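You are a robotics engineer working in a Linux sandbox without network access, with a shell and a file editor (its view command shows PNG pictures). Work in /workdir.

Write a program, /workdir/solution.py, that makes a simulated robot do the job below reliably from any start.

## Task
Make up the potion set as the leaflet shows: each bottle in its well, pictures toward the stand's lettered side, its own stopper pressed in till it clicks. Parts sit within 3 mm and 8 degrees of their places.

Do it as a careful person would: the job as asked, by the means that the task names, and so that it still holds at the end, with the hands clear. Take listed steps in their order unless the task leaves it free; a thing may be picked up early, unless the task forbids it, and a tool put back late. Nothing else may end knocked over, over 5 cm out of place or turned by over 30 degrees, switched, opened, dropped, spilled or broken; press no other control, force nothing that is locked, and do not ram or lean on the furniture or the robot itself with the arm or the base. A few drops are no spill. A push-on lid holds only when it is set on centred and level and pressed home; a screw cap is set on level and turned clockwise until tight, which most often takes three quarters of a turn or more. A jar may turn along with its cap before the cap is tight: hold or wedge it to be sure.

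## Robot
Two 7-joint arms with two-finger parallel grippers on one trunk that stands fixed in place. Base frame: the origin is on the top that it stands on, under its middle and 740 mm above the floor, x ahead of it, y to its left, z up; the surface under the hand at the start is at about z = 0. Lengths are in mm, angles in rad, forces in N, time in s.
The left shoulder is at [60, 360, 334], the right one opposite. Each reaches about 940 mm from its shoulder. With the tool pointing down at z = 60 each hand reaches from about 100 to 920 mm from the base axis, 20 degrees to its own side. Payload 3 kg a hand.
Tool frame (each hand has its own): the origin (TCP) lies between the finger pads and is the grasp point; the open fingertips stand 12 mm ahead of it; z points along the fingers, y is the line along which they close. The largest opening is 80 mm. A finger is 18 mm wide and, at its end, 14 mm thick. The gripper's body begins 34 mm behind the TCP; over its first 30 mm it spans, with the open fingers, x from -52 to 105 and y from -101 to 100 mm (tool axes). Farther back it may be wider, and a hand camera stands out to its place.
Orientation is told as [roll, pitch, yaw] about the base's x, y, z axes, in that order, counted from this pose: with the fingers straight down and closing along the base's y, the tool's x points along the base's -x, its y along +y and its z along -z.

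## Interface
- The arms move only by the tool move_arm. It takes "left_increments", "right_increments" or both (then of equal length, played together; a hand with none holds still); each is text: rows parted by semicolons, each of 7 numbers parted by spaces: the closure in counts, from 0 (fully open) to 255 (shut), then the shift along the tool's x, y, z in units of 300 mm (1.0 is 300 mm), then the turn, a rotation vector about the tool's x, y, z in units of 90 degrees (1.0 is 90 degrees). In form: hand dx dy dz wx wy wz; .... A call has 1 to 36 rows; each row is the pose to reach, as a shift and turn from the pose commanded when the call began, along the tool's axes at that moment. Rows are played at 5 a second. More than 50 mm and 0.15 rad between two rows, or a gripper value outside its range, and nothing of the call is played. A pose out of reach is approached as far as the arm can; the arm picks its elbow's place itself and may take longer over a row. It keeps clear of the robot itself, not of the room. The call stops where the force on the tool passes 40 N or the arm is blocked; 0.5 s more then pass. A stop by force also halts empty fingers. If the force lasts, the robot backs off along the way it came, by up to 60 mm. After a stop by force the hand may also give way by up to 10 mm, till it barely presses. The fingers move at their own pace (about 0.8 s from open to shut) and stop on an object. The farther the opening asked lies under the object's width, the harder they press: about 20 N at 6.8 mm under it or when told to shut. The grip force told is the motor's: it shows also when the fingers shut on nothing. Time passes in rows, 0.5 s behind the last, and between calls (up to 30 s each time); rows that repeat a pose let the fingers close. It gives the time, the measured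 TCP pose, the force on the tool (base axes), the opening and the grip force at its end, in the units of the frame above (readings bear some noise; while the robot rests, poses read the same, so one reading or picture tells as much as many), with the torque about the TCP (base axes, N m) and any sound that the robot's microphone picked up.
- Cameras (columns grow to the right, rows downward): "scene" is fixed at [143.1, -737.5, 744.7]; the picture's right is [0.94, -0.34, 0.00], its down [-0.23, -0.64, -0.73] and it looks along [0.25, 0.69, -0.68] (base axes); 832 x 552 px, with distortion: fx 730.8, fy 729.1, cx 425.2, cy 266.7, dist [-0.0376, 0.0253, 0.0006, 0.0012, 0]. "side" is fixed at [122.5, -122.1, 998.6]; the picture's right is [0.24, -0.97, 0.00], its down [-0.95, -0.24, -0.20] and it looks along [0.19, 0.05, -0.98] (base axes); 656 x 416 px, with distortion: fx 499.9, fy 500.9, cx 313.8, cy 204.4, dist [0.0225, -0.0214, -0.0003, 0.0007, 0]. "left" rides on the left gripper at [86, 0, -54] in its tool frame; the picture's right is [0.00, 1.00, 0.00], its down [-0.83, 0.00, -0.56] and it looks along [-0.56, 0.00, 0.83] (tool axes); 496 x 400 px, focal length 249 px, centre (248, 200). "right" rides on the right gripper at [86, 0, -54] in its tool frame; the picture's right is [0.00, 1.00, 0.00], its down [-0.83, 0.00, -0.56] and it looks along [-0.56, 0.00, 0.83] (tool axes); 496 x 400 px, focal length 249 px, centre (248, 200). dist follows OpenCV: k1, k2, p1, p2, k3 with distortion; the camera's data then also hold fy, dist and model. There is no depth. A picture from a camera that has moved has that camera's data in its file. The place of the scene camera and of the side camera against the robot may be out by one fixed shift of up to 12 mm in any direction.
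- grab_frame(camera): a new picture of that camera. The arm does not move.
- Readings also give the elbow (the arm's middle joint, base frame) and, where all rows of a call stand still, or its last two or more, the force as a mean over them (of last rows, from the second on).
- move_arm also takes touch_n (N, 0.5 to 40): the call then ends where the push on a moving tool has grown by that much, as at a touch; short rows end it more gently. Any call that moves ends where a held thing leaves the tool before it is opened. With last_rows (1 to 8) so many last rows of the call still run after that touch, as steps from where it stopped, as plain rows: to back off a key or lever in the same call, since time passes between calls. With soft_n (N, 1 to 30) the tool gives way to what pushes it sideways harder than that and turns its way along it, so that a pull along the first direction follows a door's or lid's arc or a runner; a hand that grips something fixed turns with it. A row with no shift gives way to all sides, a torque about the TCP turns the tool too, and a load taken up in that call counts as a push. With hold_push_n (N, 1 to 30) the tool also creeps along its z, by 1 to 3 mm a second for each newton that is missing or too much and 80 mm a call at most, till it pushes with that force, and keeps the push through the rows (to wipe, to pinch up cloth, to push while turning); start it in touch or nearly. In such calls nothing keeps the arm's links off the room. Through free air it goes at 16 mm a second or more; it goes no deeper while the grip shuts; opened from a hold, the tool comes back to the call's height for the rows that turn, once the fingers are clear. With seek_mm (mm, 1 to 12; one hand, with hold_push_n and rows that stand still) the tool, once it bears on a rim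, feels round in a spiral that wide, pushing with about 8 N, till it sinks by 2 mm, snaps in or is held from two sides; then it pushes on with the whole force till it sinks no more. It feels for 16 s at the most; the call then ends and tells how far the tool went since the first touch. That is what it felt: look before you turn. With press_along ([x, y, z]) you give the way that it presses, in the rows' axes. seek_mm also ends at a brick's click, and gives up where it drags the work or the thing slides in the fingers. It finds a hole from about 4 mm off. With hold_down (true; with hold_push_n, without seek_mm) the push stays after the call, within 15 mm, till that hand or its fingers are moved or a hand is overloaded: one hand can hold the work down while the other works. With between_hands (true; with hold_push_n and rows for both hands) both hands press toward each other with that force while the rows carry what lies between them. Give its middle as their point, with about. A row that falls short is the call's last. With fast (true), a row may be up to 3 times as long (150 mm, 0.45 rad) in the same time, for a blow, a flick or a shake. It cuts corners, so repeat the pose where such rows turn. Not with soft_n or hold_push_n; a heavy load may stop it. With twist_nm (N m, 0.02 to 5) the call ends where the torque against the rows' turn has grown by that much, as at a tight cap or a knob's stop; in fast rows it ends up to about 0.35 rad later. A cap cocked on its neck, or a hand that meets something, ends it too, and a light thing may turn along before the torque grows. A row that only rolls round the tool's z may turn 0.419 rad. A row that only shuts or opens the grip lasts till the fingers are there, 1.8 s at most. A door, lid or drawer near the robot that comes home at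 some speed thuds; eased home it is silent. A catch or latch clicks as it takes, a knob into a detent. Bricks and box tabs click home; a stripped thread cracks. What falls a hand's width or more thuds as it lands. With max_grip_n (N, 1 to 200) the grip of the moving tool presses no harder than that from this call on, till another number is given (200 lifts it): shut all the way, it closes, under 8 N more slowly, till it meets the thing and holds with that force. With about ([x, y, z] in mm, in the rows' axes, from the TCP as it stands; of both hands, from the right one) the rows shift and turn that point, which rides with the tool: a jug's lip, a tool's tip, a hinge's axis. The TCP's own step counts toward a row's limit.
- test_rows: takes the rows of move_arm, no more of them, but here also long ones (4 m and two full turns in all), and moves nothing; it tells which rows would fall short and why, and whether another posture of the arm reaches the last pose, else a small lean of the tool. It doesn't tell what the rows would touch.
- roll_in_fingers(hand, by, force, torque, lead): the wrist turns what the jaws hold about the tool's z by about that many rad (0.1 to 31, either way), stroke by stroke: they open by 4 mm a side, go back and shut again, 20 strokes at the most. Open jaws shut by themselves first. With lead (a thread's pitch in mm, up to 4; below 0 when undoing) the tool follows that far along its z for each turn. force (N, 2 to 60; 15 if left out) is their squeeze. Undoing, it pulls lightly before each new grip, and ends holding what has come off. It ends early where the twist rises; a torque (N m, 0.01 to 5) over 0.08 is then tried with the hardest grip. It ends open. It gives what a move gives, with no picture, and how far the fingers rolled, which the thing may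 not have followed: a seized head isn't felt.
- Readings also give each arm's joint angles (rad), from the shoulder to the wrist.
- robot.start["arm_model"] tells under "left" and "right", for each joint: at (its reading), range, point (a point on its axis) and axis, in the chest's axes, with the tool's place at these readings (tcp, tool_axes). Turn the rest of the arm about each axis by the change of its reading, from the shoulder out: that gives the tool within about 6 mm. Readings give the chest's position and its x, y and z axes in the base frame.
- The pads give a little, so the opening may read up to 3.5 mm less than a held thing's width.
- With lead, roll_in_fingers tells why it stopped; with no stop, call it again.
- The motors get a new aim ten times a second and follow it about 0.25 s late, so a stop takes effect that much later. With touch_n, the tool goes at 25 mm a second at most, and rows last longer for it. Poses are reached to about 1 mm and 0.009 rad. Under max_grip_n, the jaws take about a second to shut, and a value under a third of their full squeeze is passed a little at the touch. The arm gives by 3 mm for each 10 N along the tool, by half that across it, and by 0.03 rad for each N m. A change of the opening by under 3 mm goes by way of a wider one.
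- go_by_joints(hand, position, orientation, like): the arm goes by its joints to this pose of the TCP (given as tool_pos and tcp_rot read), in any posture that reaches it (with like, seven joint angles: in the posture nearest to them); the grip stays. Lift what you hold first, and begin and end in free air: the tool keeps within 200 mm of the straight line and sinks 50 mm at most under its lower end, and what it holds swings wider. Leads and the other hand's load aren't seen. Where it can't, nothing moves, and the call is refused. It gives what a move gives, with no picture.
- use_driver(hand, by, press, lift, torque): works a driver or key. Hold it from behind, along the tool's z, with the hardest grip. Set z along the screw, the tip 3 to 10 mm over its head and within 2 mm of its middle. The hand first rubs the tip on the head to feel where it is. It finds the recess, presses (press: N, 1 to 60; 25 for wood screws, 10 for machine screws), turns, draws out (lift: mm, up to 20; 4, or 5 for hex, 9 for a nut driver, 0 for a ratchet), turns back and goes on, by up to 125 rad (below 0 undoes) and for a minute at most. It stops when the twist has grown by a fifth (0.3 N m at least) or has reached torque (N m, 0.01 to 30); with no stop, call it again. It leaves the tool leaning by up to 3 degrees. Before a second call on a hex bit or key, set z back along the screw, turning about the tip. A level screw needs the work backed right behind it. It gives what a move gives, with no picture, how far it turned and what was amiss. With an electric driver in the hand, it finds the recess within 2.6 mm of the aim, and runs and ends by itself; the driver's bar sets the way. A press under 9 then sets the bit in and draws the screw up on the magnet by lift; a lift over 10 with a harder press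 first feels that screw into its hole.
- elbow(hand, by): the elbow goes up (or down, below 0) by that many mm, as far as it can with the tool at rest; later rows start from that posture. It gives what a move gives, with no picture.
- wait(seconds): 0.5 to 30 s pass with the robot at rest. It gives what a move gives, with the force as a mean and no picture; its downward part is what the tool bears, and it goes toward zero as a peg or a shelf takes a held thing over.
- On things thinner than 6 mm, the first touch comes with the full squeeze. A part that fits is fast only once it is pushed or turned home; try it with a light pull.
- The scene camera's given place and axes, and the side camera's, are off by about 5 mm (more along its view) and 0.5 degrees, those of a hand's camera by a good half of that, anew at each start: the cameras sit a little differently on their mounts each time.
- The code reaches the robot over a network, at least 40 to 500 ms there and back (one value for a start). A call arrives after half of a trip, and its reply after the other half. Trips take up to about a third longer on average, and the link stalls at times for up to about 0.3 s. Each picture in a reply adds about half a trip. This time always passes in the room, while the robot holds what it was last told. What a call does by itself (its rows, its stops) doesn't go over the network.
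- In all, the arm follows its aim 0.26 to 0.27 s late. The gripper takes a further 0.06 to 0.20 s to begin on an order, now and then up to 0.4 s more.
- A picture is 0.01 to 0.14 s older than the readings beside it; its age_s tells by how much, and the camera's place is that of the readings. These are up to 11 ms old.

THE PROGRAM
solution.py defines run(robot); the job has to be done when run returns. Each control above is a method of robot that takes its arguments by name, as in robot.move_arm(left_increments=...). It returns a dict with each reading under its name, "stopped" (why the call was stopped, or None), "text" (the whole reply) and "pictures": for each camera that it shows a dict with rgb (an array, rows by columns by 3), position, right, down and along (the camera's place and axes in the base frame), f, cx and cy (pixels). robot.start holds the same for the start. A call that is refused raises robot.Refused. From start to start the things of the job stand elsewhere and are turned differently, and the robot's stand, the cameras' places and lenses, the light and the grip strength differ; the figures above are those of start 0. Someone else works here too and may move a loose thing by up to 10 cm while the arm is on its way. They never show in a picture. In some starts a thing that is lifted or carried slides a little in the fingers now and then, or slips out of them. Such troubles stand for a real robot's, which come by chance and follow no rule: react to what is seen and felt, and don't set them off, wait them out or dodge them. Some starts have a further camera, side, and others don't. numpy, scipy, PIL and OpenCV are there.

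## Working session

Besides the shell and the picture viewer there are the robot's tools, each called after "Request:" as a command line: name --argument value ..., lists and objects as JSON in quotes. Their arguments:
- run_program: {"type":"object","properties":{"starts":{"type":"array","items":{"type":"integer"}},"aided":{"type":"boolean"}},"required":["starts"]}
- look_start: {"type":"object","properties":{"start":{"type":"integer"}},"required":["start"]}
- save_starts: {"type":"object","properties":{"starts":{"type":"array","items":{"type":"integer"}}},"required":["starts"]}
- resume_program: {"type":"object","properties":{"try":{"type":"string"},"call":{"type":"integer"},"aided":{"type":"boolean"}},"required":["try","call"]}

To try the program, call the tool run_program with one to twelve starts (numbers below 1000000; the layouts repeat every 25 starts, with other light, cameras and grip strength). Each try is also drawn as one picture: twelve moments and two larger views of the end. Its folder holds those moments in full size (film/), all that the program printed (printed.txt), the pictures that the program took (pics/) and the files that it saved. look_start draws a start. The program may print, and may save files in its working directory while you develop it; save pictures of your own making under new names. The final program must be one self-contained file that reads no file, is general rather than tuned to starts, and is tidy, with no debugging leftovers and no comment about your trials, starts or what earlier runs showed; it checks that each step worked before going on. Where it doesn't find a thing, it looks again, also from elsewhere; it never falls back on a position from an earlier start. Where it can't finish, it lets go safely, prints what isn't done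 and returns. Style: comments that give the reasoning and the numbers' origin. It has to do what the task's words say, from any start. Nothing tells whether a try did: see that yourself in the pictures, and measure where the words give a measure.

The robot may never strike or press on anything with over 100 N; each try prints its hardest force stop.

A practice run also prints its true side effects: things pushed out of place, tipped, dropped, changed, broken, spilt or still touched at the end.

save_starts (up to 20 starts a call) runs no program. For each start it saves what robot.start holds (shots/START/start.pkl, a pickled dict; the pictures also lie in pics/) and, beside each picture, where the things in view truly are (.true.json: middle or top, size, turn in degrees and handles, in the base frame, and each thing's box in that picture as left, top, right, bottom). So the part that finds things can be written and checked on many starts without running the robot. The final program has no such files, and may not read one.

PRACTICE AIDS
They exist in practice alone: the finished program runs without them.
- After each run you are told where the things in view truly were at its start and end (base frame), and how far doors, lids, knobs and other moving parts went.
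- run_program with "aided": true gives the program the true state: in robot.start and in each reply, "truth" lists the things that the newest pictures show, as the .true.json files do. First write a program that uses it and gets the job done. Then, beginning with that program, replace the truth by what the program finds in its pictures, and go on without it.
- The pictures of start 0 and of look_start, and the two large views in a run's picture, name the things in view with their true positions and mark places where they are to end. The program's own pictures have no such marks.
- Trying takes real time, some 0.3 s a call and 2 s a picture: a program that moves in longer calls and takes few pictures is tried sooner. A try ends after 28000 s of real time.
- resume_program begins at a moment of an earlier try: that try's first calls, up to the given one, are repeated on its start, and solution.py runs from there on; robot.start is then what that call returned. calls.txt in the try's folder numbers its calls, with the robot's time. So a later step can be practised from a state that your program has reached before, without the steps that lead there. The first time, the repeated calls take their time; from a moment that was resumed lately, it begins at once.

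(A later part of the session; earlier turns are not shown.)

```bash
cd /workdir && cat src/b_view.py src/d_room.py
```

```text
# ------------------------------------------------------------------ pictures

# The hand camera in the tool frame, as its pictures' data give it.
HAND_CAMERA = frame(np.array([[0, -0.8268, -0.5625], [1, 0, 0], [0, -0.5625, 0.8268]]), (86.3, 0, -53.8))

# Hue (degrees), its spread and the least saturation of each material, once the
# table is balanced to grey.  Gloss and shade change the saturation, hardly the hue.
HUES = {'orange': (22, 8, 0.52), 'red': (0, 12, 0.38), 'green': (108, 28, 0.3), 'purple': (268, 28, 0.2),
        'cyan': (175, 22, 0.29), 'cork': (31, 8, 0.46), 'stem': (70, 45, 0.4), 'gold': (38, 12, 0.25),
        'wood': (35, 9, 0.26), 'blue': (195, 18, 0.12)}


def ramp(value, zero, one):
    return np.clip((value - zero) / (one - zero), 0, 1)


def hue_step(a, b):
    return (b - a + 180) % 360 - 180


@dataclass
class Camera:
    """What is learnt about one hand camera: how it sits on its mount, and its colour cast."""
    mount: np.ndarray = field(default_factory=lambda: np.zeros(6))
    grey: np.ndarray = field(default_factory=lambda: np.full(3, 170.0))
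    calibrated: bool = False


class View:
    """One picture of a hand camera."""

    def __init__(self, camera, picture, opening):
        self.camera = camera
        self.raw = np.asarray(picture['rgb'])
        self.focal = picture['f']
        self.centre = np.array([picture['cx'], picture['cy']]) - 0.5  # as an array index
        axes = Rotation.from_matrix(np.array([picture['right'], picture['down'], picture['along']]).T)
        self.given = frame(axes.as_matrix(), picture['position'])
        self.tool = self.given @ inverse(HAND_CAMERA)
        self.layers = {}
        self.clear = np.ones(self.raw.shape[:2], np.uint8)
        self.clear[:2] = self.clear[-14:] = self.clear[:, :2] = self.clear[:, -2:] = 0
        for side in (-1, 1):
            finger = [(x * half, side * (opening / 2 + y), z) for x in (-1, 1)
                      for half, thick, z in ((9, 14, 12), (9, 15, -6), (11, 27, -22), (11, 27, -45))
                      for y in (0, thick)]
            self.paint(self.clear, apply(self.tool, finger), 0, 3 if camera.calibrated else 9)

    @property
    def pose(self):
        return self.given @ nudge(self.camera.mount)

    def depth(self, points):
        pose = self.pose
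        return (points - pose[:3, 3]) @ pose[:3, 2]

    def project(self, points):
        local = apply(inverse(self.pose), points)
        return local[..., :2] / np.maximum(local[..., 2:], 1) * self.focal + self.centre

    def rays(self, pixels):
        local = np.c_[(pixels - self.centre) / self.focal, np.ones(len(pixels))]
        return unit(local) @ self.pose[:3, :3].T

    def paint(self, image, points, value, grow=0):
        """Fill the convex outline of these points, grown by so many pixels."""
        if self.depth(points).min() > 5:
            hull = cv2.convexHull(np.round(self.project(points).clip(-2000, 2000) * 8).astype(np.int32))
            cv2.fillConvexPoly(image, hull, value, shift=3)
            if grow:
                cv2.polylines(image, [hull], True, value, 2 * grow, shift=3)

    def free(self, hiders=()):
        """The pixels that neither the fingers nor these convex bodies hide."""
        mask = self.clear.copy()
        for corners in hiders:
            self.paint(mask, corners, 0, 2)
        return mask

    def layer(self, name):
        """The balanced picture ('rgb', 'light'), or how well each pixel fits a material (0 to 1)."""
        if name not in self.layers:
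            self.layers[name] = self.work_out(name).astype(np.float32)
        return self.layers[name]

    def work_out(self, name):
        if name == 'rgb':
            return cv2.GaussianBlur(self.raw / self.camera.grey, (0, 0), 0.6)
        rgb = self.layer('rgb')
        if name == 'light':
            return rgb.mean(2)
        if name == 'hue':
            return cv2.cvtColor(rgb, cv2.COLOR_RGB2HSV)[..., 0]
        if name == 'saturation':
            return np.ptp(rgb, axis=2) / (rgb.max(2) + 0.03)
        saturation = self.layer('saturation')
        if name in ('white', 'pale'):  # white that burns out in the picture has no colour cast to take off
            saturation = np.minimum(saturation, np.where(self.raw.max(2) > 225, np.ptp(self.raw, axis=2) / 255, 1))
        if name == 'white':  # no colour, and lighter than what lies round it
            light = self.layer('light')
            around = cv2.medianBlur(np.uint8(np.clip(light * 150, 0, 255)), 41) / 150
            return ramp(saturation, 0.2, 0.12) * ramp(light / (around + 0.02), 1.0, 1.15)
        if name == 'pale':
            return ramp(saturation, 0.2, 0.12) * ramp(self.layer('light'), 0.25, 0.4)
        if name == 'line':  # thin, golden and lighter than both its sides
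            light = self.layer('light')
            ridge = cv2.morphologyEx(light, cv2.MORPH_TOPHAT, np.ones((7, 7), np.uint8)) / (light + 0.15)
            return cv2.dilate(ramp(ridge, 0.05, 0.3) * self.layer('gold'), np.ones((3, 3), np.uint8))
        hue, spread, least = HUES[name.split()[-1]]
        least *= 0.6 if name.startswith('tint') else 1
        off = np.abs(hue_step(hue, self.layer('hue')))
        return ramp(off, 1.35 * spread, 0.85 * spread) * ramp(saturation, 0.8 * least, 1.2 * least)


def sample(image, pixels):
    """The image's values at these places (any shape), and 0 outside it."""
    flat = pixels.reshape(-1, 2).clip(-9, 9999).astype(np.float32)
    rows = np.resize(flat, (len(flat) // 1000 + 1, 1000, 2)) if len(flat) else np.zeros((1, 1, 2), np.float32)
    values = cv2.remap(image.astype(np.float32, copy=False), rows, None, cv2.INTER_LINEAR)
    return values.reshape((-1,) + image.shape[2:])[:len(flat)].reshape(pixels.shape[:-1] + image.shape[2:])


def vote(views, name, points, masks=None):
    """For each point, the mean fit to a material over the views that show its place, and their number."""
    total, seen = np.zeros(len(points)), np.zeros(len(points))
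    for view, mask in zip(views, masks or [view.clear for view in views]):
        pixels = view.project(points)
        shown = sample(mask, pixels) > 0.5
        total += shown * sample(view.layer(name), pixels)
        seen += shown
    return total / np.maximum(seen, 1), seen


def balance(camera, views):
    """Take the bare table between the two arms, where it is lit, as this camera's grey."""
    table = lattice(np.arange(50, 155, 3), np.arange(-230, 230, 3), [0])
    colours = np.vstack([sample(view.raw, view.project(table))[sample(view.clear, view.project(table)) > 0.5]
                         for view in views])
    camera.grey = np.median(colours[colours.sum(1) >= np.median(colours.sum(1))], 0)
    for view in views:
        view.layers.clear()


def peak(scores):
    """Where each row has its greatest value, between the samples, and that value."""
    index = 1 + scores[:, 1:-1].argmax(1)
    before, top, after = (scores[np.arange(len(scores)), index + k] for k in (-1, 0, 1))
    return index + np.clip(0.5 * (after - before) / np.maximum(2 * top - before - after, 1e-6), -0.5, 0.5), top


# ----------------------------------------------------------------- the stand

def well_rims():
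    """Points on the middle of the gold line round each well, and a step of 1 mm across the line."""
    points, across = [], []
    for well, kind in zip(WELLS, BOTTLES):
        section = kind.pieces[0].section
        for a, b in zip(section, np.roll(section, -1, 0)):
            out = unit(np.array([b[1] - a[1], a[0] - b[0]]))
            for share in np.linspace(0.12, 0.88, int(length(b - a) / 3)) if length(b - a) > 9 else [0.5]:
                # The line is 2.1 mm wide and begins 0.8 mm outside the bottle.
                points.append([*(a + share * (b - a) + 1.9 * out + well[:2, 3]), STAND_TOP])
                across.append([*out, 0])
    return np.array(points), np.array(across)


RIM_POINTS, RIM_ACROSS = well_rims()
STAND_CORNERS = np.vstack([np.c_[STAND_OUTLINE, np.full(6, z)] for z in (0, STAND_TOP)])


def find_rims(view, mask, stand, reach):
    """Look for the gold lines within reach (mm) of where they should be.

    Gives the number of points that could be seen, and for those found their
    index, their place in the picture and the picture's direction across the line.
    """
    points, across = apply(stand, RIM_POINTS), RIM_ACROSS @ stand[:3, :3].T
    pixels = view.project(points)
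    along = unit(view.project(points + 0.1 * np.cross(across, UP)) - pixels)
    normal = np.c_[along[:, 1], -along[:, 0]]
    scale = np.abs(((view.project(points + across) - pixels) * normal).sum(1))
    index = np.flatnonzero((sample(mask, pixels) > 0.9) & (scale > 0.45) & (view.depth(points) > 30))
    pixels, normal, scale = pixels[index, None], normal[index, None], scale[index, None, None]
    steps = np.linspace(-1, 1, 41)[:, None] * np.maximum(reach * scale, 1.5)
    places = pixels + steps * normal
    light = view.layer('light')

    def lightness(offset):
        return sample(light, places + offset * normal)

    # Gold has black on both sides; the light is level where both its edges have been passed equally far.
    middle, half = lightness(0), 1.07 * scale
    sides = np.maximum(lightness(-half - 1.7), lightness(half + 1.7))
    ridge = (lightness(-half / 2) + middle + lightness(half / 2)) / 3 - sides
    at, height = peak(ridge / (middle + 0.15) * ramp(sample(view.layer('gold'), places), -0.3, 0.5))
    found = pixels[:, 0] + (at[:, None] / 20 - 1) * steps[:, -1] * normal[:, 0]
    for _ in range(2):
        inner, outer = (sample(light, found + k * np.maximum(half[:, 0], 1) * normal[:, 0]) for k in (-1, 1))
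        top = sample(light, found)
        low = [sample(light, found + k * (half[:, 0] + 2) * normal[:, 0]) for k in (-1, 1)]
        share = [(edge - foot) / np.maximum(top - foot, 0.02) for edge, foot in zip((inner, outer), low)]
        found += np.clip(share[1] - share[0], -0.5, 0.5)[:, None] * normal[:, 0]
    good = height > 0.12
    return len(index), index[good], found[good], normal[good, 0]


def fit_stand(views, stand, reaches=(5, 3, 1.5), hiders=(), calibrate=None):
    """Fit the stand's place to its gold lines; gives its pose and how many points agree and could be seen.

    With calibrate, that camera's seat on its mount is fitted too: seen from
    several sides, the lines only stay put if the seat is right.
    """
    masks = [view.free(hiders) for view in views]
    agree = visible = 0
    for reach in reaches:
        sightings = [find_rims(view, mask, stand, reach) for view, mask in zip(views, masks)]
        visible = sum(s[0] for s in sightings)
        if sum(len(s[1]) for s in sightings) < 5:
            return stand, 0, visible

        def moved(x, start=stand):
            return start @ shift(x[0], x[1], 0) @ spin('z', x[2])

        def misses(x, sightings=sightings):
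            if calibrate:
                calibrate.mount = x[3:].copy()
            gaps = [((view.project(apply(moved(x), RIM_POINTS[index])) - found) * normal).sum(1)
                    for view, (_, index, found, normal) in zip(views, sightings)]
            return np.concatenate(gaps + [x / sizes[:len(x)]])

        # A change by these sizes counts like one pixel, so what the lines leave open stays as it was.
        sizes = np.array([2, 2, 0.01, 10, 10, 10, 0.02, 0.02, 0.02])
        x = np.r_[0, 0, 0, calibrate.mount] if calibrate else np.zeros(3)
        x = least_squares(misses, x, loss='soft_l1', f_scale=0.3, x_scale=sizes[:len(x)], max_nfev=25).x
        gaps = misses(x)[:-len(x)]
        agree = np.sum(np.abs(gaps) < (0.7 if all(view.camera.calibrated for view in views) else 1.8))
        stand = moved(x)
    return stand, agree, visible


def find_stand(views):
    """Search the whole table for the pattern of the four gold lines.  Gives a pose or None."""
    step = 2.5
    xs, ys = np.arange(40, 620, step), np.arange(-560, 360, step)
    plan = vote(views, 'line', lattice(xs, ys, [STAND_TOP]))[0].reshape(len(xs), len(ys)).astype(np.float32)
    guesses = []
    for yaw in np.arange(0, TURN, rad(3)):
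        pattern = np.zeros((101, 101), np.float32)
        for offset, weight in ((0, 1), (-7, -0.5), (7, -0.5)):
            cells = np.round(apply(spin('z', yaw), RIM_POINTS + offset * RIM_ACROSS) / step).astype(int) + 50
            np.add.at(pattern, (cells[:, 0], cells[:, 1]), weight)
        score = cv2.filter2D(plan, -1, cv2.GaussianBlur(pattern, (0, 0), 0.7))
        i, j = np.unravel_index(score.argmax(), score.shape)
        guesses.append((score[i, j], xs[i], ys[j], yaw))
    # The pattern is nearly the same end for end, so both ways round are tried.
    fits = [fit_stand(views, shift(x, y, 0) @ spin('z', yaw + flip), (7, 4, 3))
            for _, x, y, yaw in sorted(guesses)[-3:] for flip in (0, np.pi)]
    stand, agree, visible = max(fits, key=lambda fit: fit[1])
    return stand if agree > max(60, 0.35 * visible) else None


# ---------------------------------------------------- what else is on the table

LEAFLET_SLOPE = rad(63)  # a leaflet leans back on its own foot, and is 265 mm high


def find_leaflets(views):
    """The leaflets, from their print seen in two pictures.  Each is (x at y = 0, dx / dy, least y, greatest y)."""
    sift, matcher, points = cv2.SIFT_create(1500), cv2.BFMatcher(), [np.zeros((0, 3))]
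    marks = [sift.detectAndCompute(cv2.cvtColor(view.raw, cv2.COLOR_RGB2GRAY), view.clear) for view in views]
    sights = [(view, *mark) for view, mark in zip(views, marks) if len(mark[0]) > 1]
    for (a, keys_a, codes_a), (b, keys_b, codes_b) in combinations(sights, 2):
        pairs = [m for m, n in matcher.knnMatch(codes_a, codes_b, k=2) if m.distance < 0.8 * n.distance]
        base = b.pose[:3, 3] - a.pose[:3, 3]
        if not pairs or length(base) < 80:
            continue
        ray_a = a.rays(np.array([keys_a[m.queryIdx].pt for m in pairs]))
        ray_b = b.rays(np.array([keys_b[m.trainIdx].pt for m in pairs]))
        square = np.cross(ray_a, ray_b)
        reach = (np.cross(base, ray_b) * square).sum(1) / np.maximum(length(square) ** 2, 1e-6)
        meet = (np.abs(unit(square) @ base) < 6) & (length(square) > 0.15) & (reach > 0)
        points.append(a.pose[:3, 3] + ray_a[meet] * reach[meet, None])
    points = np.vstack(points)
    points = points[(points[:, 2] > 25) & (points[:, 2] < 280) & (points[:, 0] > 400) & (points[:, 0] < 850)]
    foot, y = points[:, 0] - points[:, 2] / np.tan(LEAFLET_SLOPE), points[:, 1]
    leaflets, taken = [], []
    while len(y) >= 12 and len(leaflets) < 3:
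        # A sheet is 420 mm wide: try one about each point, at each likely slant.
        on = max(((np.abs(foot - foot[i] - slant * (y - y[i])) < 6) & (np.abs(y - y[i]) < 220)
                  for i in range(0, len(y), 1 + len(y) // 150) for slant in np.arange(-0.3, 0.31, 0.03)), key=np.sum)
        if on.sum() < 12:
            break
        slant, x = np.polyfit(y[on], foot[on], 1) if np.ptp(y[on]) > 100 else (0, foot[on].min() - 10)
        low, high = np.percentile(y[on], [2, 98])
        # What was not seen of a sheet may lie to either side, but not in front of another sheet.
        spare = max(30, 420 - (high - low))
        leaflets.append((x, slant, max([low - spare] + [end for end in taken if end < low]),
                         min([high + spare] + [end for end in taken if end > high])))
        taken += [low, high]
        rest = (y < low - 30) | (y > high + 30)
        foot, y = foot[rest], y[rest]
    return leaflets


def leaflet_points(leaflets):
    sheets = [np.zeros((0, 3))]
    for x, slant, low, high in leaflets:
        y, z = lattice(np.arange(low, high + 1, 9), np.arange(0, 270, 9)).T
        sheets.append(np.c_[x + slant * y + z / np.tan(LEAFLET_SLOPE), y, z])
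    return np.vstack(sheets)


def before_leaflets(leaflets, places):
    x, y = places[:, 0], places[:, 1]
    return np.all([x > -1e9] + [(y < low) | (y > high) | (x < x0 + slant * y + 5)
                                for x0, slant, low, high in leaflets], 0)


def find_clutter(views, known, leaflets):
    """Points on the things that are not the job's: the wooden rack, and the other kit on its blue mat."""
    masks = [view.free(known) for view in views]
    xs, ys = np.arange(60, 620, 5.0), np.arange(-480, 560, 5.0)
    places = lattice(xs, ys)

    def level(z):
        return np.c_[places, np.full(len(places), z)]

    def solid(cells, size):
        cells = (cells & before_leaflets(leaflets, places)).reshape(len(xs), len(ys))
        return ndimage.binary_opening(cells, np.ones((size, size)))

    wood, seen = vote(views, 'wood', level(12), masks)
    points = [level(12)[solid((wood > 0.7) & (seen > 1), 3).ravel()]]
    patches, count = ndimage.label(solid(vote(views, 'blue', level(0), masks)[0] > 0.4, 2))
    if count:
        mat = np.zeros(patches.shape, np.uint8)
        blue = patches == 1 + np.bincount(patches[patches > 0] - 1).argmax()
        cv2.fillConvexPoly(mat, cv2.convexHull(cv2.findNonZero(np.uint8(blue))), 1)
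        # Something stands where the pictures show no blue.  The white ghost is
        # 96 mm high and 61 mm wide; the rest of that kit stays under 50 mm.
        blue, seen = vote(views, 'blue', level(2), masks)
        taken = solid(ndimage.binary_erosion(mat).ravel() & (seen > 0) & (blue < 0.45), 5)
        inward = ndimage.distance_transform_edt(taken).ravel()
        points += [level(z)[inward > cells] for z, cells in ((10, 0), (28, 1.5), (48, 3))]
        pale = np.mean([vote(views, 'pale', level(z), masks)[0] for z in (5, 25, 45, 65)], 0) ** 2 * (1 - blue)
        pale = ndimage.gaussian_filter(pale.reshape(taken.shape) * taken, 3.5)
        if pale.max() > 0.15:
            points += [np.c_[CIRCLE * radius + places[pale.argmax()], np.full(len(CIRCLE), z)] for z, radius in
                       ((10, 34), (25, 33), (40, 32), (55, 30), (70, 28), (82, 23), (92, 15), (100, 6))]
    return np.vstack(points)
```

```bash
cd /workdir && cat src/e_arm.py src/f_plan.py wrap.py t23.py st.py build.sh tr.sh
```

```text
# ------------------------------------------------------------------ the arms

class Setback(Exception):
    """A step did not go as it should; the job looks again and carries on."""


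def tool_pose(position, yaw=0.0, pitch=0.0, roll=0.0):
    """Pitch above 0 raises the camera's side of the hand; at yaw 0 the camera looks along +x."""
    return frame(Rotation.from_euler('xyz', [roll, pitch, yaw]).as_matrix() * [-1, 1, -1], position)


def raised(pose, by):
    return shift(0, 0, by) @ pose


def hand_boxes(opening):
    """The hand as boxes in the tool frame: (least corner, greatest corner).  The first two are the fingertips."""
    inner = opening / 2
    fingers = [[(-half, inner, front), (half, inner + thick, back)]
               for half, thick, front, back in ((9, 14, -6, 12), (10, 20, -14, -6), (10.5, 26, -34, -14))]
    mirrored = [[(a[0], -b[1], a[2]), (b[0], -a[1], b[2])] for a, b in fingers]
    return np.array([box for pair in zip(fingers, mirrored) for box in pair] + [
        [(-22, -101, -105), (22, 101, -34)],   # body
        [(-22, -122, -110), (22, 122, -60)],   # its cable
        [(-52, -18, -80), (-20, 18, -40)],     # the block behind it
        [(70, -16, -80), (108, 16, -38)],      # camera
        [(20, -16, -100), (100, 16, -68)],     # its strut
        [(-72, -72, -150), (72, 72, -108)],    # the last link with its handle
        [(-50, -50, -250), (50, 50, -95)]], float)


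def balls(points, radius):
    """Obstacles are rows of x, y, z and a radius."""
    return np.c_[points, np.full(len(points), radius)]


def rod(a, b, radius):
    return balls(np.linspace(a, b, 2 + int(2 * length(np.subtract(b, a)) / radius)), radius)


def hand_clearance(poses, opening, obstacles, first_box=0):
    """For each tool pose, the least gap between the hand and the obstacles or the table (counted up to 40 mm)."""
    boxes = hand_boxes(opening)
    middles, halves = boxes.mean(1), (boxes[:, 1] - boxes[:, 0]) / 2
    gaps = np.zeros(len(poses))
    for i, pose in enumerate(poses):
        lowest = apply(pose, middles)[:, 2] - halves @ np.abs(pose[2, :3])
        # The table's height is known well, so the fingertips may come closer to it than to anything else.
        gaps[i] = min(40, 4 * lowest[:2].min(), lowest[2:].min())
        local = apply(inverse(pose), obstacles[:, :3])
        near = np.all(np.abs(local - [18, 0, -119]) < np.add.outer(obstacles[:, 3], [130, 162, 171]), 1)
        if near.any():
            beyond = np.abs(local[near, None] - middles[first_box:]) - halves[first_box:]
            distance = length(np.maximum(beyond, 0)) + np.minimum(beyond.max(2), 0)
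            gaps[i] = min(gaps[i], (distance.min(1) - obstacles[near, 3]).min())
    return gaps


# The post between the arms: its foot, its bracket and its slanting pole.
POST = np.vstack([balls(np.c_[CIRCLE * 37, np.full(len(CIRCLE), 15)], 20),
                  rod((50, -10, 86), (-100, -10, 86), 26), rod((50, 10, 86), (-100, 10, 86), 26),
                  rod((0, 0, 20), (0, 0, 70), 40), rod((0, 0, 100), (-100, 0, 530), 30)])


class Arm:
    """One arm with its gripper and camera.  It moves along given poses; planning is the job's."""

    def __init__(self, robot, side):
        self.robot, self.side, self.reading = robot, side, robot.start
        self.sign = 1 if side == 'left' else -1
        model = robot.start['arm_model'][side]
        chest = frame(np.array(robot.start['chest axes']).T, robot.start['chest position'])
        self.zero, self.limits = np.array(model['at']), np.array(model['range'])
        self.points, self.axes = apply(chest, model['point']), np.array(model['axis']) @ chest[:3, :3].T
        self.zero_tool = chest @ frame(np.array(model['tool_axes']).T, model['tcp'])
        self.camera = Camera()
        self.order = 80.0     # the opening last asked for; 0 grips
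        self.clicked = False  # set by the sound of a stopper going home
        # Out of the other arm's way, yet over the table: beside it there may be a wall or a lamp.
        self.park = tool_pose((290, -460, 370), 0.8) if side == 'right' else tool_pose((380, 410, 370), -1.2)
        self.hub = tool_pose((360, 110 * self.sign, 240), -0.7 * self.sign)

    # ---- readings

    def ask(self, control, **arguments):
        """A sound is told in one reply only, so every call goes through here."""
        reply = getattr(self.robot, control)(**arguments)
        self.clicked |= any(word in str(reply.get('heard')) for word in ('snap', 'click'))
        return reply

    @property
    def pose(self):
        roll, pitch, yaw = self.reading[self.side + '_tcp_rot']
        return tool_pose(self.reading[self.side + '_tool_pos'], yaw, pitch, roll)

    @property
    def opening(self):
        return self.reading[self.side + '_gripper_width']

    @property
    def push(self):
        """How hard the tool presses down."""
        return self.reading[self.side + '_wrist_force'][2]

    def look(self):
        picture = self.ask('grab_frame', camera=self.side)['pictures'][self.side]
        return View(self.camera, picture, self.opening)

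    # ---- kinematics

    def fold(self, pose):
        """A pose as radius and azimuth about the shoulder, height, wrist turn, pitch and roll.

        The wrist turn is the yaw less the azimuth; the last joint gives it 164
        degrees either way from a middle 45 degrees inward.  A straight line in
        these numbers keeps off both the arm's own base and that joint's ends.
        """
        offset = pose[:2, 3] - self.points[0, :2]
        roll, pitch, yaw = Rotation.from_matrix(pose[:3, :3] * [-1, 1, -1]).as_euler('xyz')
        middle = -self.sign * TURN / 8
        return np.array([length(offset), heading(offset), pose[2, 3],
                         middle + wrap(yaw - heading(offset) - middle), pitch, roll])

    def unfold(self, numbers):
        radius, azimuth, z, wrist, pitch, roll = numbers
        x, y = self.points[0, :2] + radius * np.array([np.cos(azimuth), np.sin(azimuth)])
        return tool_pose((x, y, z), azimuth + wrist, pitch, roll)

    def forward(self, joints):
        """For rows of joint angles: the tool's axes and place, and a point and the axis of each joint."""
        turn, move = np.tile(np.eye(3), (len(joints), 1, 1)), np.zeros((len(joints), 3))
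        points, axes = [], []
        for point, axis, angles in zip(self.points, self.axes, (joints - self.zero).T):
            points.append(turn @ point + move)
            axes.append(turn @ axis)
            turn = turn @ Rotation.from_rotvec(np.outer(angles, axis)).as_matrix()
            move = points[-1] - turn @ point
        return (turn @ self.zero_tool[:3, :3], turn @ self.zero_tool[:3, 3] + move,
                np.stack(points, 1), np.stack(axes, 1))

    def solve(self, poses):
        """Joint angles for these poses, elbow up, and how far each set stays from the joints' ends (rad)."""
        change = np.array([self.fold(pose) for pose in poses]) - self.fold(self.zero_tool)
        joints = np.tile(self.zero, (len(poses), 1))
        joints[:, 0] += change[:, 1] * np.sign(self.axes[0, 2])
        joints[:, 6] += change[:, 3] * np.sign(self.axes[6, 2])
        for _ in range(24):
            turn, tip, points, axes = self.forward(joints)
            miss = np.c_[(poses[:, :3, 3] - tip) / 300,
                         Rotation.from_matrix(poses[:, :3, :3] @ turn.transpose(0, 2, 1)).as_rotvec()]
            slopes = np.concatenate([np.cross(axes, tip[:, None] - points) / 300, axes], 2)
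            step = (slopes @ np.linalg.solve(slopes.transpose(0, 2, 1) @ slopes + 0.003 * np.eye(6), miss[..., None]))[..., 0]
            joints += step / np.maximum(1, np.abs(step).max(1, keepdims=True) / 0.25)
        spare = np.minimum(joints - self.limits[:, 0], self.limits[:, 1] - joints)
        spare[:, 3] = np.minimum(spare[:, 3], joints[:, 3] - 0.65)  # the elbow is straight at 0.47
        return joints, np.where(length(miss) < 0.01, spare.min(1), -1)

    def links(self, joints):
        """Balls round the forearm and the wrist, for rows of joint angles."""
        _, _, points, _ = self.forward(joints)
        elbow, wrist, last = points[:, 3], points[:, 5], points[:, 6]
        middles = np.stack([elbow + (wrist - elbow) * share for share in (0, 0.3, 0.55, 0.8, 1)] + [last], 1)
        return np.concatenate([middles, np.broadcast_to([[75], [70], [65], [75], [75], [60]], (len(joints), 6, 1))], 2)

    def base(self):
        x, y, z = self.points[0]
        return np.vstack([rod((x, y, 0), (x, y, z), 85), rod((x - 60, y, 0), (x - 60, y, 70), 100)])

    def parked_body(self):
        """The arm as the other one sees it.  No margin is added, since the robot keeps clear of itself."""
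        joints = self.solve(self.park[None])[0]
        _, tip, points, axes = self.forward(joints)
        shoulder, across = points[0, 1], 70 * axes[0, 1]
        return np.vstack([self.base(), rod(shoulder - across, shoulder + across, 55), rod(shoulder, points[0, 3], 55),
                          balls(self.links(joints)[0, :, :3], 55), balls(tip + 80 * UP, 110)])

    # ---- moving

    def rows(self, start, poses):
        counts, turn, rows = round(255 * (1 - self.order / 80)), np.zeros(3), []
        for pose in poses:
            short = turn_between(start, pose)  # past half a turn, the way round has to stay the same
            turn = min(short, short - TURN * unit(short), key=lambda way: length(way - turn))
            step = np.r_[(inverse(start) @ pose)[:3, 3] / 300, turn / (TURN / 4)]
            rows.append(f'{counts} ' + ' '.join(f'{value:.6f}' for value in step))
        return {self.side + '_increments': '; '.join(rows)}

    def reaches(self, poses):
        """Whether the robot's own check lets the tool pass through these poses."""
        try:
            return 'fall short' not in self.ask('test_rows', **self.rows(self.pose, poses))['text']
        except self.robot.Refused:
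            return False

    def is_at(self, pose):
        return length(self.pose[:3, 3] - pose[:3, 3]) < 6 and length(turn_between(self.pose, pose)) < 0.04

    def play(self, poses, start=None, **options):
        """Go through these poses, 0.2 s each.  Gives why the robot stopped, or None.

        Rows count from the commanded pose, which friction keeps a few mm from
        the true one; counting them from the measured pose takes that offset out.
        """
        start = self.pose if start is None else start
        for first in range(0, len(poses), 36):
            batch = poses[first:first + 36]
            self.reading = self.ask('move_arm', **self.rows(start, batch), **options)
            if self.reading['stopped']:
                return self.reading['stopped']
            start = batch[-1]
        return None

    def slide(self, goal, step=15.0, start=None, **options):
        """A straight move in steps of at most so many mm."""
        start = self.pose if start is None else start
        move = np.r_[(inverse(start) @ goal)[:3, 3], turn_between(start, goal)]
        count = 1 + int(max(length(move[:3]) / step, length(move[3:]) / 0.1))
        return self.play([start @ nudge(move * k / count) for k in range(1, count + 1)], start, **options)

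    def rise(self, by, step, **options):
        return self.slide(raised(self.pose, by), step, **options)

    @property
    def twisted(self):
        """The robot picks the elbow's place, and over many moves it winds the upper arm toward its stops."""
        return abs(self.reading[self.side + '_joint angles'][2]) > 1.2

    def untwist(self):
        """Go by the joints to the hub, into the posture with the elbow on top."""
        roll, pitch, yaw = Rotation.from_matrix(self.hub[:3, :3] * [-1, 1, -1]).as_euler('xyz')
        with suppress(self.robot.Refused):
            self.reading = self.ask('go_by_joints', hand=self.side, position=self.hub[:3, 3].tolist(),
                                    orientation=[roll, pitch, yaw], like=self.solve(self.hub[None])[0][0].tolist())

    def set_opening(self, opening):
        self.order = float(np.clip(opening, 0, 80))
        self.play([self.pose] * 2)

    def sweep(self, start, goal, step):
        """Poses from start to goal round the shoulder, easing in and out; step is the longest in mm."""
        a, b = self.fold(start), self.fold(goal)
        way = length(np.array([b[0] - a[0], (b[1] - a[1]) * max(a[0], b[0]), b[2] - a[2]]))
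        angle = length(np.array([b[1] - a[1] + b[3] - a[3], b[4] - a[4], b[5] - a[5]]))
        rows = max(way / step, angle / (0.0033 * step))
        count = int(np.ceil(rows)) + 2 if rows > 0.01 else 0
        speeds = np.minimum(np.minimum(np.arange(count) + 1, count - np.arange(count)), 3)
        return [self.unfold(a + (b - a) * share) for share in np.cumsum(speeds) / max(speeds.sum(), 1)]


# ------------------------------------------------------------------ planning

FINGER_GAP = 5.0  # room on each side of a part when the fingers go round it


@dataclass(eq=False)
class Grasp:
    tool: np.ndarray  # in the part's frame
    width: float
    height: float     # where on the part's axis the pads close
    cost: float


def grasps_of(kind):
    """All ways to take a part: the pads close across its axis, and the hand may lean about the line between them.

    The fingertips stand 12 mm ahead of the TCP, so the TCP is held back from the axis where the table is near.
    """
    anyhow = np.arange(24) * TURN / 24
    if kind.is_bottle:
        # The body guides a bottle best; the lip is for when the body can't be got at.
        holds = [(41, 4, kind.flats or anyhow, 0), (68, 3, anyhow, 4)]
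    elif kind.colour == 'cyan':  # the crystal tapers, so it is held by its collar
        holds = [(14, 8, anyhow, 0), (14, 4, anyhow, 0.5)]
    else:
        holds = [(kind.mark, back, anyhow, cost) for back, cost in ((-1, 0), (4, 0.5), (7, 2))]
    grasps = []
    for height, back, directions, cost in holds:
        near = kind.corners if not kind.is_bottle or height < 50 else kind.pieces[2].corners
        for lean in range(-110, 111, 10):
            tools = [tool_pose((0, 0, height), direction - TURN / 4, rad(lean)) @ shift(0, 0, -back)
                     for direction in directions]
            # The part must stay clear of the hand's body, which is all boxes from the seventh on.
            if hand_clearance([raised(tools[0], 500)], 80, balls(kind.skin + 500 * UP, 0), 6)[0] > 4:
                # A camera that is raised sees less of the part's foot.
                grasps += [Grasp(tool, round(np.ptp(near @ tool[:3, 1])), height,
                                 cost + (lean / (22 if lean > 0 else 30)) ** 2) for tool in tools]
    return grasps


def discomfort(arm, poses, opening, obstacles, least=2.0):
    """A cost for each tool pose that grows near obstacles and the joints' ends; infinite where it can't be."""
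    _, first, back = np.unique(np.round(poses[:, :3].reshape(len(poses), -1) * 50), axis=0,
                               return_index=True, return_inverse=True)
< truncated lines 296-302 >
...ps = np.minimum(hand_clearance(poses[index], opening, obstacles), link_clearance(arm, joints, obstacles))
        cost[index] = np.where(gaps > least, 3 * ramp(gaps, least + 12, least) ** 2 + 3 * ramp(spare, 0.4, 0.06) ** 2
                               + 0.5 * ramp(gaps, 40, 0), np.inf)
    return cost[back.ravel()]


def link_clearance(arm, joints, obstacles):
    links = arm.links(joints)
    gaps = links[..., 2] - links[..., 3]
    for radius in np.unique(obstacles[:, 3]):
        distance = cKDTree(obstacles[obstacles[:, 3] == radius, :3]).query(links[..., :3], distance_upper_bound=250)[0]
        gaps = np.minimum(gaps, distance - radius - links[..., 3])
    return gaps.min(1)


def routes(arm, start, goal, opening, obstacles, load=None):
    """Clear ways from start to goal, lowest first: straight up, round the shoulder, straight down.

    load is the held part's skin in the tool frame.  It is carried low, so that
    it has not far to fall; an empty hand passes above the tallest part (115 mm).
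    """
    step = 44 if load is None else 34
    things = obstacles[obstacles[:, 3] < 15]
    tree = cKDTree(things[:, :3])

    def clear(poses):
        gaps = hand_clearance(poses, opening, obstacles)
        if load is not None:
            skins = np.array([apply(pose, load) for pose in poses])
            posts = length(skins[:, ::4, None] - POST[:, :3]) - POST[:, 3]
            gaps = np.min([gaps, tree.query(skins, distance_upper_bound=40)[0].min(1), skins[..., 2].min(1) - 5,
                           posts.min((1, 2)) + 5], 0)
        return gaps

    # Near its ends a way need not be freer than they are.
    need = np.clip(clear([start, goal]) - 2, -50, 13)
    lowest = max(min(start[2, 3], goal[2, 3]), 150 if load is None else 0)
    for by_hub in (False, True):
        for z in lowest + np.array([0, 20, 40, 65, 95, 135, 190, 260]):
            corners = [raised(pose, max(0, z - pose[2, 3])) for pose in [start] + by_hub * [arm.hub] + [goal]]
            legs = list(zip([start] + corners, corners + [goal]))
            fine = [start] + [pose for a, b in legs for pose in arm.sweep(a, b, 20)]
            places = np.array([pose[:2, 3] for pose in fine])
            needed = np.min([np.minimum(13, need[k] + 0.25 * length(places - end[:2, 3]))
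                             for k, end in enumerate((start, goal))], 0)
            if np.any(clear(fine) < needed):
                continue
            if link_clearance(arm, arm.solve(np.array(fine[::2]))[0], things).min() < 0:
                continue
            # The arm follows 0.26 s late and cuts corners, so each leg eases to a halt.
            yield [pose for a, b in legs for pose in arm.sweep(a, b, step)] + [goal]


def thinned(poses, most=30):
    """Fewer poses of the same way, for the robot's own check."""
    return [poses[i] for i in np.unique(np.linspace(0, len(poses) - 1, min(most, 2 + len(poses) // 3)).astype(int))]


def viewpoints(point, distances=(190, 250), elevations=(42, 55, 70)):
    """Tool poses from which the camera has this point clear of the fingers."""
    poses = []
    for distance, elevation, azimuth, aside in lattice(distances, rad(elevations), np.arange(24) * TURN / 24,
                                                       rad([-25, 0, 25])):
        eye = point + distance * np.array([np.cos(azimuth) * np.cos(elevation), np.sin(azimuth) * np.cos(elevation),
                                           np.sin(elevation)])
        # With the fingers straight down the camera looks 56 degrees below level.
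        pose = tool_pose(eye, azimuth + np.pi + aside, elevation - rad(56 + 7))
        poses.append(pose @ shift(*-HAND_CAMERA[:3, 3]))
    return np.array(poses)


# ===== development wrapper (not part of the final program) =====
import pickle, time, traceback, sys
np.set_printoptions(precision=2, suppress=True, linewidth=220)
_LOG, _TRACE = [], []
def _t(*a): _TRACE.append('[%d] ' % len(_LOG) + ' '.join(str(x) for x in a))
def _p(P): return '%s yaw %.1f tilt %.1f' % (P[:3, 3], np.degrees(heading(P[:, 0])), np.degrees(tilt_of(P))) if P is not None else None
class _Rec:
    def __init__(s, r): s.r, s.start, s.Refused = r, r.start, r.Refused
    def __getattr__(s, name):
        def call(**kw):
            try: rep = getattr(s.r, name)(**kw)
            except s.Refused as e:
                _LOG.append((name, kw, str(e))); _t('REFUSED', name, e); raise
            keep = dict(rep)
            keep['pictures'] = {c: dict(p, rgb=cv2.imencode('.png', np.asarray(p['rgb']))[1]) for c, p in rep.get('pictures', {}).items()}
            _LOG.append((name, kw, keep))
            if name == 'move_arm':
                h = [k for k in kw if 'incr' in k][0].split('_')[0]
                extra = [l for l in rep['text'].split('\n') if not l.startswith(('left_', 'right_', 'chest', 't:')) and 'joints allow' not in l]
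                _t('  move', h, kw[h + '_increments'].count(';') + 1, {k: v for k, v in kw.items() if 'incr' not in k}, 't', rep['t'], rep[h + '_tool_pos'], rep[h + '_tcp_rot'], 'F', rep[h + '_wrist_force'], 'w', rep[h + '_gripper_width'], rep[h + '_grip_force'], 'elb', round(rep[h + '_elbow'][2]), 'j3', rep[h + '_joint angles'][2], extra or '')
            elif name == 'go_by_joints': _t('  joints', np.array(kw['like']), rep[kw['hand'] + '_joint angles'], 't', rep['t'], rep['stopped'])
            elif name == 'test_rows' and 'fall short' in rep['text']: _t('  test', rep['text'][:300].replace('\n', ' '))
            return rep
        return call
def _spy(owner, name, show):
    old = owner[name] if isinstance(owner, dict) else getattr(owner, name)
    def new(*a, **k):
        r = old(*a, **k); m = show(r, *a, **k)
        if m: _t(name, m)
        return r
    owner.__setitem__(name, new) if isinstance(owner, dict) else setattr(owner, name, new)
def _enter(owner, name):
    old = getattr(owner, name)
    def new(s, *a, **k):
        _t('>>', name, *[getattr(x, 'name', getattr(x, 'side', '')) for x in a]); return old(s, *a, **k)
    setattr(owner, name, new)
_G = globals()
_spy(_G, 'fit_stand', lambda r, v, *a, **k: '%d views %s agree %d of %d' % (len(v), _p(r[0]), r[1], r[2]) if sys._getframe(2).f_code.co_name not in ('find_stand', '<listcomp>') else None)
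_spy(_G, 'search_part', lambda r, v, kind, *a, **k: '%s %s score %.2f' % (kind.name, _p(r[0]), r[1]))
_spy(_G, 'search_propped', lambda r, v, kind, *a, **k: '%s %s score %.2f' % (kind.name, _p(r[0]), r[1]))
_spy(_G, 'fit_part', lambda r, v, kind, *a, **k: '%s %s%s support %.2f' % (kind.name, 'HELD ' if k.get('held') else '', _p(r[0]), r[1]) if len(v) < 2 else None)
_spy(_G, 'likeness', lambda r, v, *a: '%.2f' % r if sys._getframe(2).f_code.co_name not in ('search_part', '<genexpr>', '<listcomp>', 'best_of') else None)
_spy(_G, 'label_evidence', lambda r, v, kind, *a: '%s best %.0f ev %.2f seen %.2f %s' % (kind.name, np.degrees(r[0][r[1].argmax()]), r[1].max(), r[2][r[1].argmax()], (r[1], r[2]) if kind.flats else ''))
_spy(Job, 'approach', lambda r, s, kind, *a: '%s %s cost %.1f final %s width %s height %s lean %.0f goal %s' % (kind.name, r.arm.side, r.cost, r.final, r.grasp.width, r.grasp.height, np.degrees(np.arcsin(r.grasp.tool[2, 0])), _p(r.goal)))
def _true(job, view):
    for t in _LOG[-1][2].get('truth') or []:
        n = t['name'].split()
        if n[0] == job.load.name.split()[0] and n[-1] == job.load.name.split()[-1]:
            mid = apply(view.tool @ job.held, [0, 0, job.load.height / 2])
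            return 'TRUE-belief mid(base) %s %s' % (np.array(t['centre']) - mid, {k: v for k, v in t.items() if k in ('yaw', 'tilt')})
    return ''
_spy(Job, 'in_hand', lambda r, s, view, *a: 'belief %s %s' % (_p(s.held), _true(s, view)))
_spy(Job, 'inspect', lambda r, s, kind: '%s %s off %.1f' % (kind.name, _p(s.table.at[kind]), np.degrees(length(turn_between(s.table.at[kind], s.table.stand)))))
_spy(Arm, 'slide', lambda r, s, goal, *a, **k: 'to %s miss %s' % (goal[:3, 3], (s.pose[:3, 3] - goal[:3, 3])))
_spy(Arm, 'look', lambda r, s: '%s tool %s cam-reading %s' % (s.side, r.tool[:3, 3], r.tool[:3, 3] - s.pose[:3, 3]))
for _n in ('survey', 'calibrate', 'find_label', 'take', 'place', 'find', 'back_off', 'inspect', 'set_down', 'press', 'insert'):
    if hasattr(Job, _n): _enter(Job, _n)
_oinit = Setback.__init__
def _sinit(s, *a): _oinit(s, *a); _t('SETBACK', *a)
Setback.__init__ = _sinit
_STATES = {}
_olook = Arm.look
def _look(s):
    v = _olook(s); v.call = len(_LOG); return v
Arm.look = _look
_obring = Job.bring
def _bring(job, kind, *a):
    tb = job.table
    _STATES[len(_LOG)] = dict(stand=tb.stand, at={k.name: p for k, p in tb.at.items()}, sure=[k.name for k in tb.sure], seated=[k.name for k in tb.seated], leaflets=tb.leaflets, clutter=tb.clutter,
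        cams={a.side: (a.camera.mount, a.camera.grey, a.camera.calibrated) for a in job.arms}, arm=job.arm.side, shown={k.name: [v.call for v in vs] for k, vs in tb.shown.items()})
    _t('== bring', kind.name, '(state saved)')
    return _obring(job, kind, *a)
Job.bring = _bring
def _resume(robot):
    import glob
    name, call = open('/workdir/resume.txt').read().split(); call = int(call)
    d = glob.glob('/workdir/runs/%s*' % name)[0]
    start, log = pickle.load(open(d + '/log.pkl', 'rb')); st = pickle.load(open(d + '/states.pkl', 'rb'))[call]
    _LOG.extend(log[:call]); now = robot.start; robot.start = dict(start, **now)
    job = Job(robot); tb = job.table; K = {k.name: k for k in KINDS}; A = {a.side: a for a in job.arms}
    for h, (m, g, c) in st['cams'].items():
        A[h].camera.mount, A[h].camera.grey, A[h].camera.calibrated = m, g, c; A[h].order = min(80, A[h].opening + 0.4)
    def view(n):
        h = log[n - 1][1]['camera']; p = log[n - 1][2]['pictures'][h]
        w = [l[2][h + '_gripper_width'] for l in log[:n] if l[0] == 'move_arm' and not isinstance(l[2], str)][-1]
        v = View(A[h].camera, dict(p, rgb=cv2.imdecode(p['rgb'], 1)), w); v.call = n; return v
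    V = {n: view(n) for n in set(sum(st['shown'].values(), []))}
    tb.stand, tb.leaflets, tb.clutter = st['stand'], st['leaflets'], st['clutter']
    tb.at = {K[n]: p for n, p in st['at'].items()}; tb.sure = {K[n] for n in st['sure']}; tb.seated = {K[n] for n in st['seated']}
    tb.shown = {K[n]: [V[c] for c in cs] for n, cs in st['shown'].items()}; job.arm = A[st['arm']]
    job.lost = False
    job.finish()
_run = run
def run(robot):
    t0 = time.time()
    rec = _Rec(robot)
    try: (_resume if robot.start['t'] > 1 else _run)(rec)
    except Exception: print(traceback.format_exc()[-300:]); _t(traceback.format_exc())
    start = dict(rec.start, pictures={}); pickle.dump(_STATES, open('states.pkl', 'wb'))
    pickle.dump((start, _LOG), open('log.pkl', 'wb')); open('trace.txt', 'w').write('\n'.join(_TRACE) + '\n')
    print('calls', len(_LOG), 'real %.0f s' % (time.time() - t0))
exec(open('st.py').read())
def P(p): return 'None' if p is None else '%s yaw %.0f tilt %.0f'%(p[:3,3],yaw_of(p),np.degrees(tilt_of(p)))
for name,a,b,ki in (('015_start3',171,182,0),('015_start3',73,84,0),('015_start1',497,516,1),('015_start2',305,318,4),('015_start2',134,146,1)):
    r=Run(name); job=r.job(a); k=KINDS[ki]; tb=job.table; vs=[r.view(n) for n in r.frames(a,b)][:4]; t=r.truth(b,k); print(name,k.name,t['centre'],t['yaw'],t['tilt'])
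    for m in range(2,len(vs)+1):
        t0=time.time(); p,s=search_part(vs[:m],k,tb.bodies(k),np.array(t['centre'])); t1=time.time(); q,u=search_propped(vs[:m],k,tb.bodies(k),np.array(t['centre']))
        print('  ',m,P(p),'%.2f'%s,'|',P(q),'%.2f'%u,'%.1f %.1f s'%(t1-t0,time.time()-t1))
r=Run('015_start3'); k=KINDS[0]; pose=shift(334.3,-164,4)@spin('z',rad(-3))
for n in (73,76,79,83,89): print(n,label_evidence([r.view(n)],k,pose)[1:])
r=Run('015_start2'); job=r.job(304); t=time.time(); Pl=job.plan(STOPPERS[0],True); print(len(Pl),time.time()-t,[(m.arm.side,round(m.cost,1),m.final,P(m.goal)) for m in Pl[:3]])
"""state(run, call) -> table (saved state at or before that call), view(n)"""
exec(open('/workdir/replay.py').read())
class Run:
    def __init__(s,name):
        s.dir=glob.glob(f'/workdir/runs/{name}*')[0]; s.start,s.log=pickle.load(open(s.dir+'/log.pkl','rb')); s.states=pickle.load(open(s.dir+'/states.pkl','rb'))
        st=s.states[max(s.states)]; s.cams={h:Camera(*c) for h,c in st['cams'].items()}
    def view(s,n):
        h=s.log[n-1][1]['camera']; p=s.log[n-1][2]['pictures'][h]
        w=([l[2][h+'_gripper_width'] for l in s.log[:n] if l[0]=='move_arm' and not isinstance(l[2],str)] or [80])[-1]
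        v=View(s.cams[h],dict(p,rgb=cv2.imdecode(p['rgb'],1)),w); v.call=n; return v
    def frames(s,a=1,b=None): return [n for n in range(a,min(b or 9999,len(s.log))+1) if s.log[n-1][0]=='grab_frame']
    def truth(s,n,kind,exact=False):
        for l in s.log[(n-1 if exact else 0):n][::-1]:
            for t in (l[2].get('truth') or [] if not isinstance(l[2],str) else []):
                if (kind_of(t['name']) is kind) if kind!='stand' else 'stand' in t['name']: return t
    def job(s,n):
        c=max(k for k in s.states if k<=n); st=s.states[c]
        class R: pass
        r=R(); r.start=dict(s.start); r.Refused=KeyError
        job=Job(r); tb=job.table; K={k.name:k for k in KINDS}
        for a in job.arms:
            a.camera=s.cams[a.side]; a.reading=[l[2] for l in s.log[:c] if l[0] in('move_arm','go_by_joints') and not isinstance(l[2],str)][-1]
        tb.stand,tb.leaflets,tb.clutter=st['stand'],st['leaflets'],st['clutter']
        tb.at={K[k]:p for k,p in st['at'].items()}; tb.sure={K[k] for k in st['sure']}; tb.seated={K[k] for k in st['seated']}
        job.arm=[a for a in job.arms if a.side==st['arm']][0]; job.call=c
        return job
def crop(v,point,half_mm=35,size=200,layer=None):
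    c=v.project(np.array([point]))[0]; half=half_mm*v.focal/v.depth(np.array(point)); k=size/2/half
    M=np.array([[k,0,size/2-k*c[0]],[0,k,size/2-k*c[1]]])
    src=v.raw[:,:,::-1].copy() if layer is None else np.uint8(np.dstack([v.layer(layer)*255]*3))
    im=cv2.warpAffine(src,M,(size,size),flags=cv2.INTER_CUBIC); cv2.putText(im,str(v.call),(2,12),0,.45,(0,255,255),1); return im
def sheet(ims,cols,name='v/a.png'):
    ims=list(ims); ims+=[ims[0]*0]*(-len(ims)%cols); cv2.imwrite('/workdir/'+name,np.vstack([np.hstack(ims[i:i+cols]) for i in range(0,len(ims),cols)]))
#!/bin/bash
cd /workdir; cat src/[a-z]_*.py > solution.py; [ "$1" = final ] || cat wrap.py >> solution.py; python3 -c "import ast;ast.parse(open('solution.py').read())" && wc -l solution.py
#!/bin/bash
# tr.sh RUN FROM TO [grep pattern]: compact trace
f=$(ls -d /workdir/runs/$1*)/trace.txt
awk -v a=${2:-0} -v b=${3:-99999} '{n=substr($1,2)+0; if ($1 ~ /^\[[0-9]+\]$/) c=n; if (c>=a && c<=b) print}' $f | grep -v '] look \|] slide ' | sed -e 's/the force on the tool changed by as much as was asked.*got/TOUCH/; s/ elb [0-9]* j3 [-0-9.]*//; s/  */ /g; s/{.touch_n.: 4.0}/T/' | grep -E "${4:-.}" | cut -c1-${W:-200}
```

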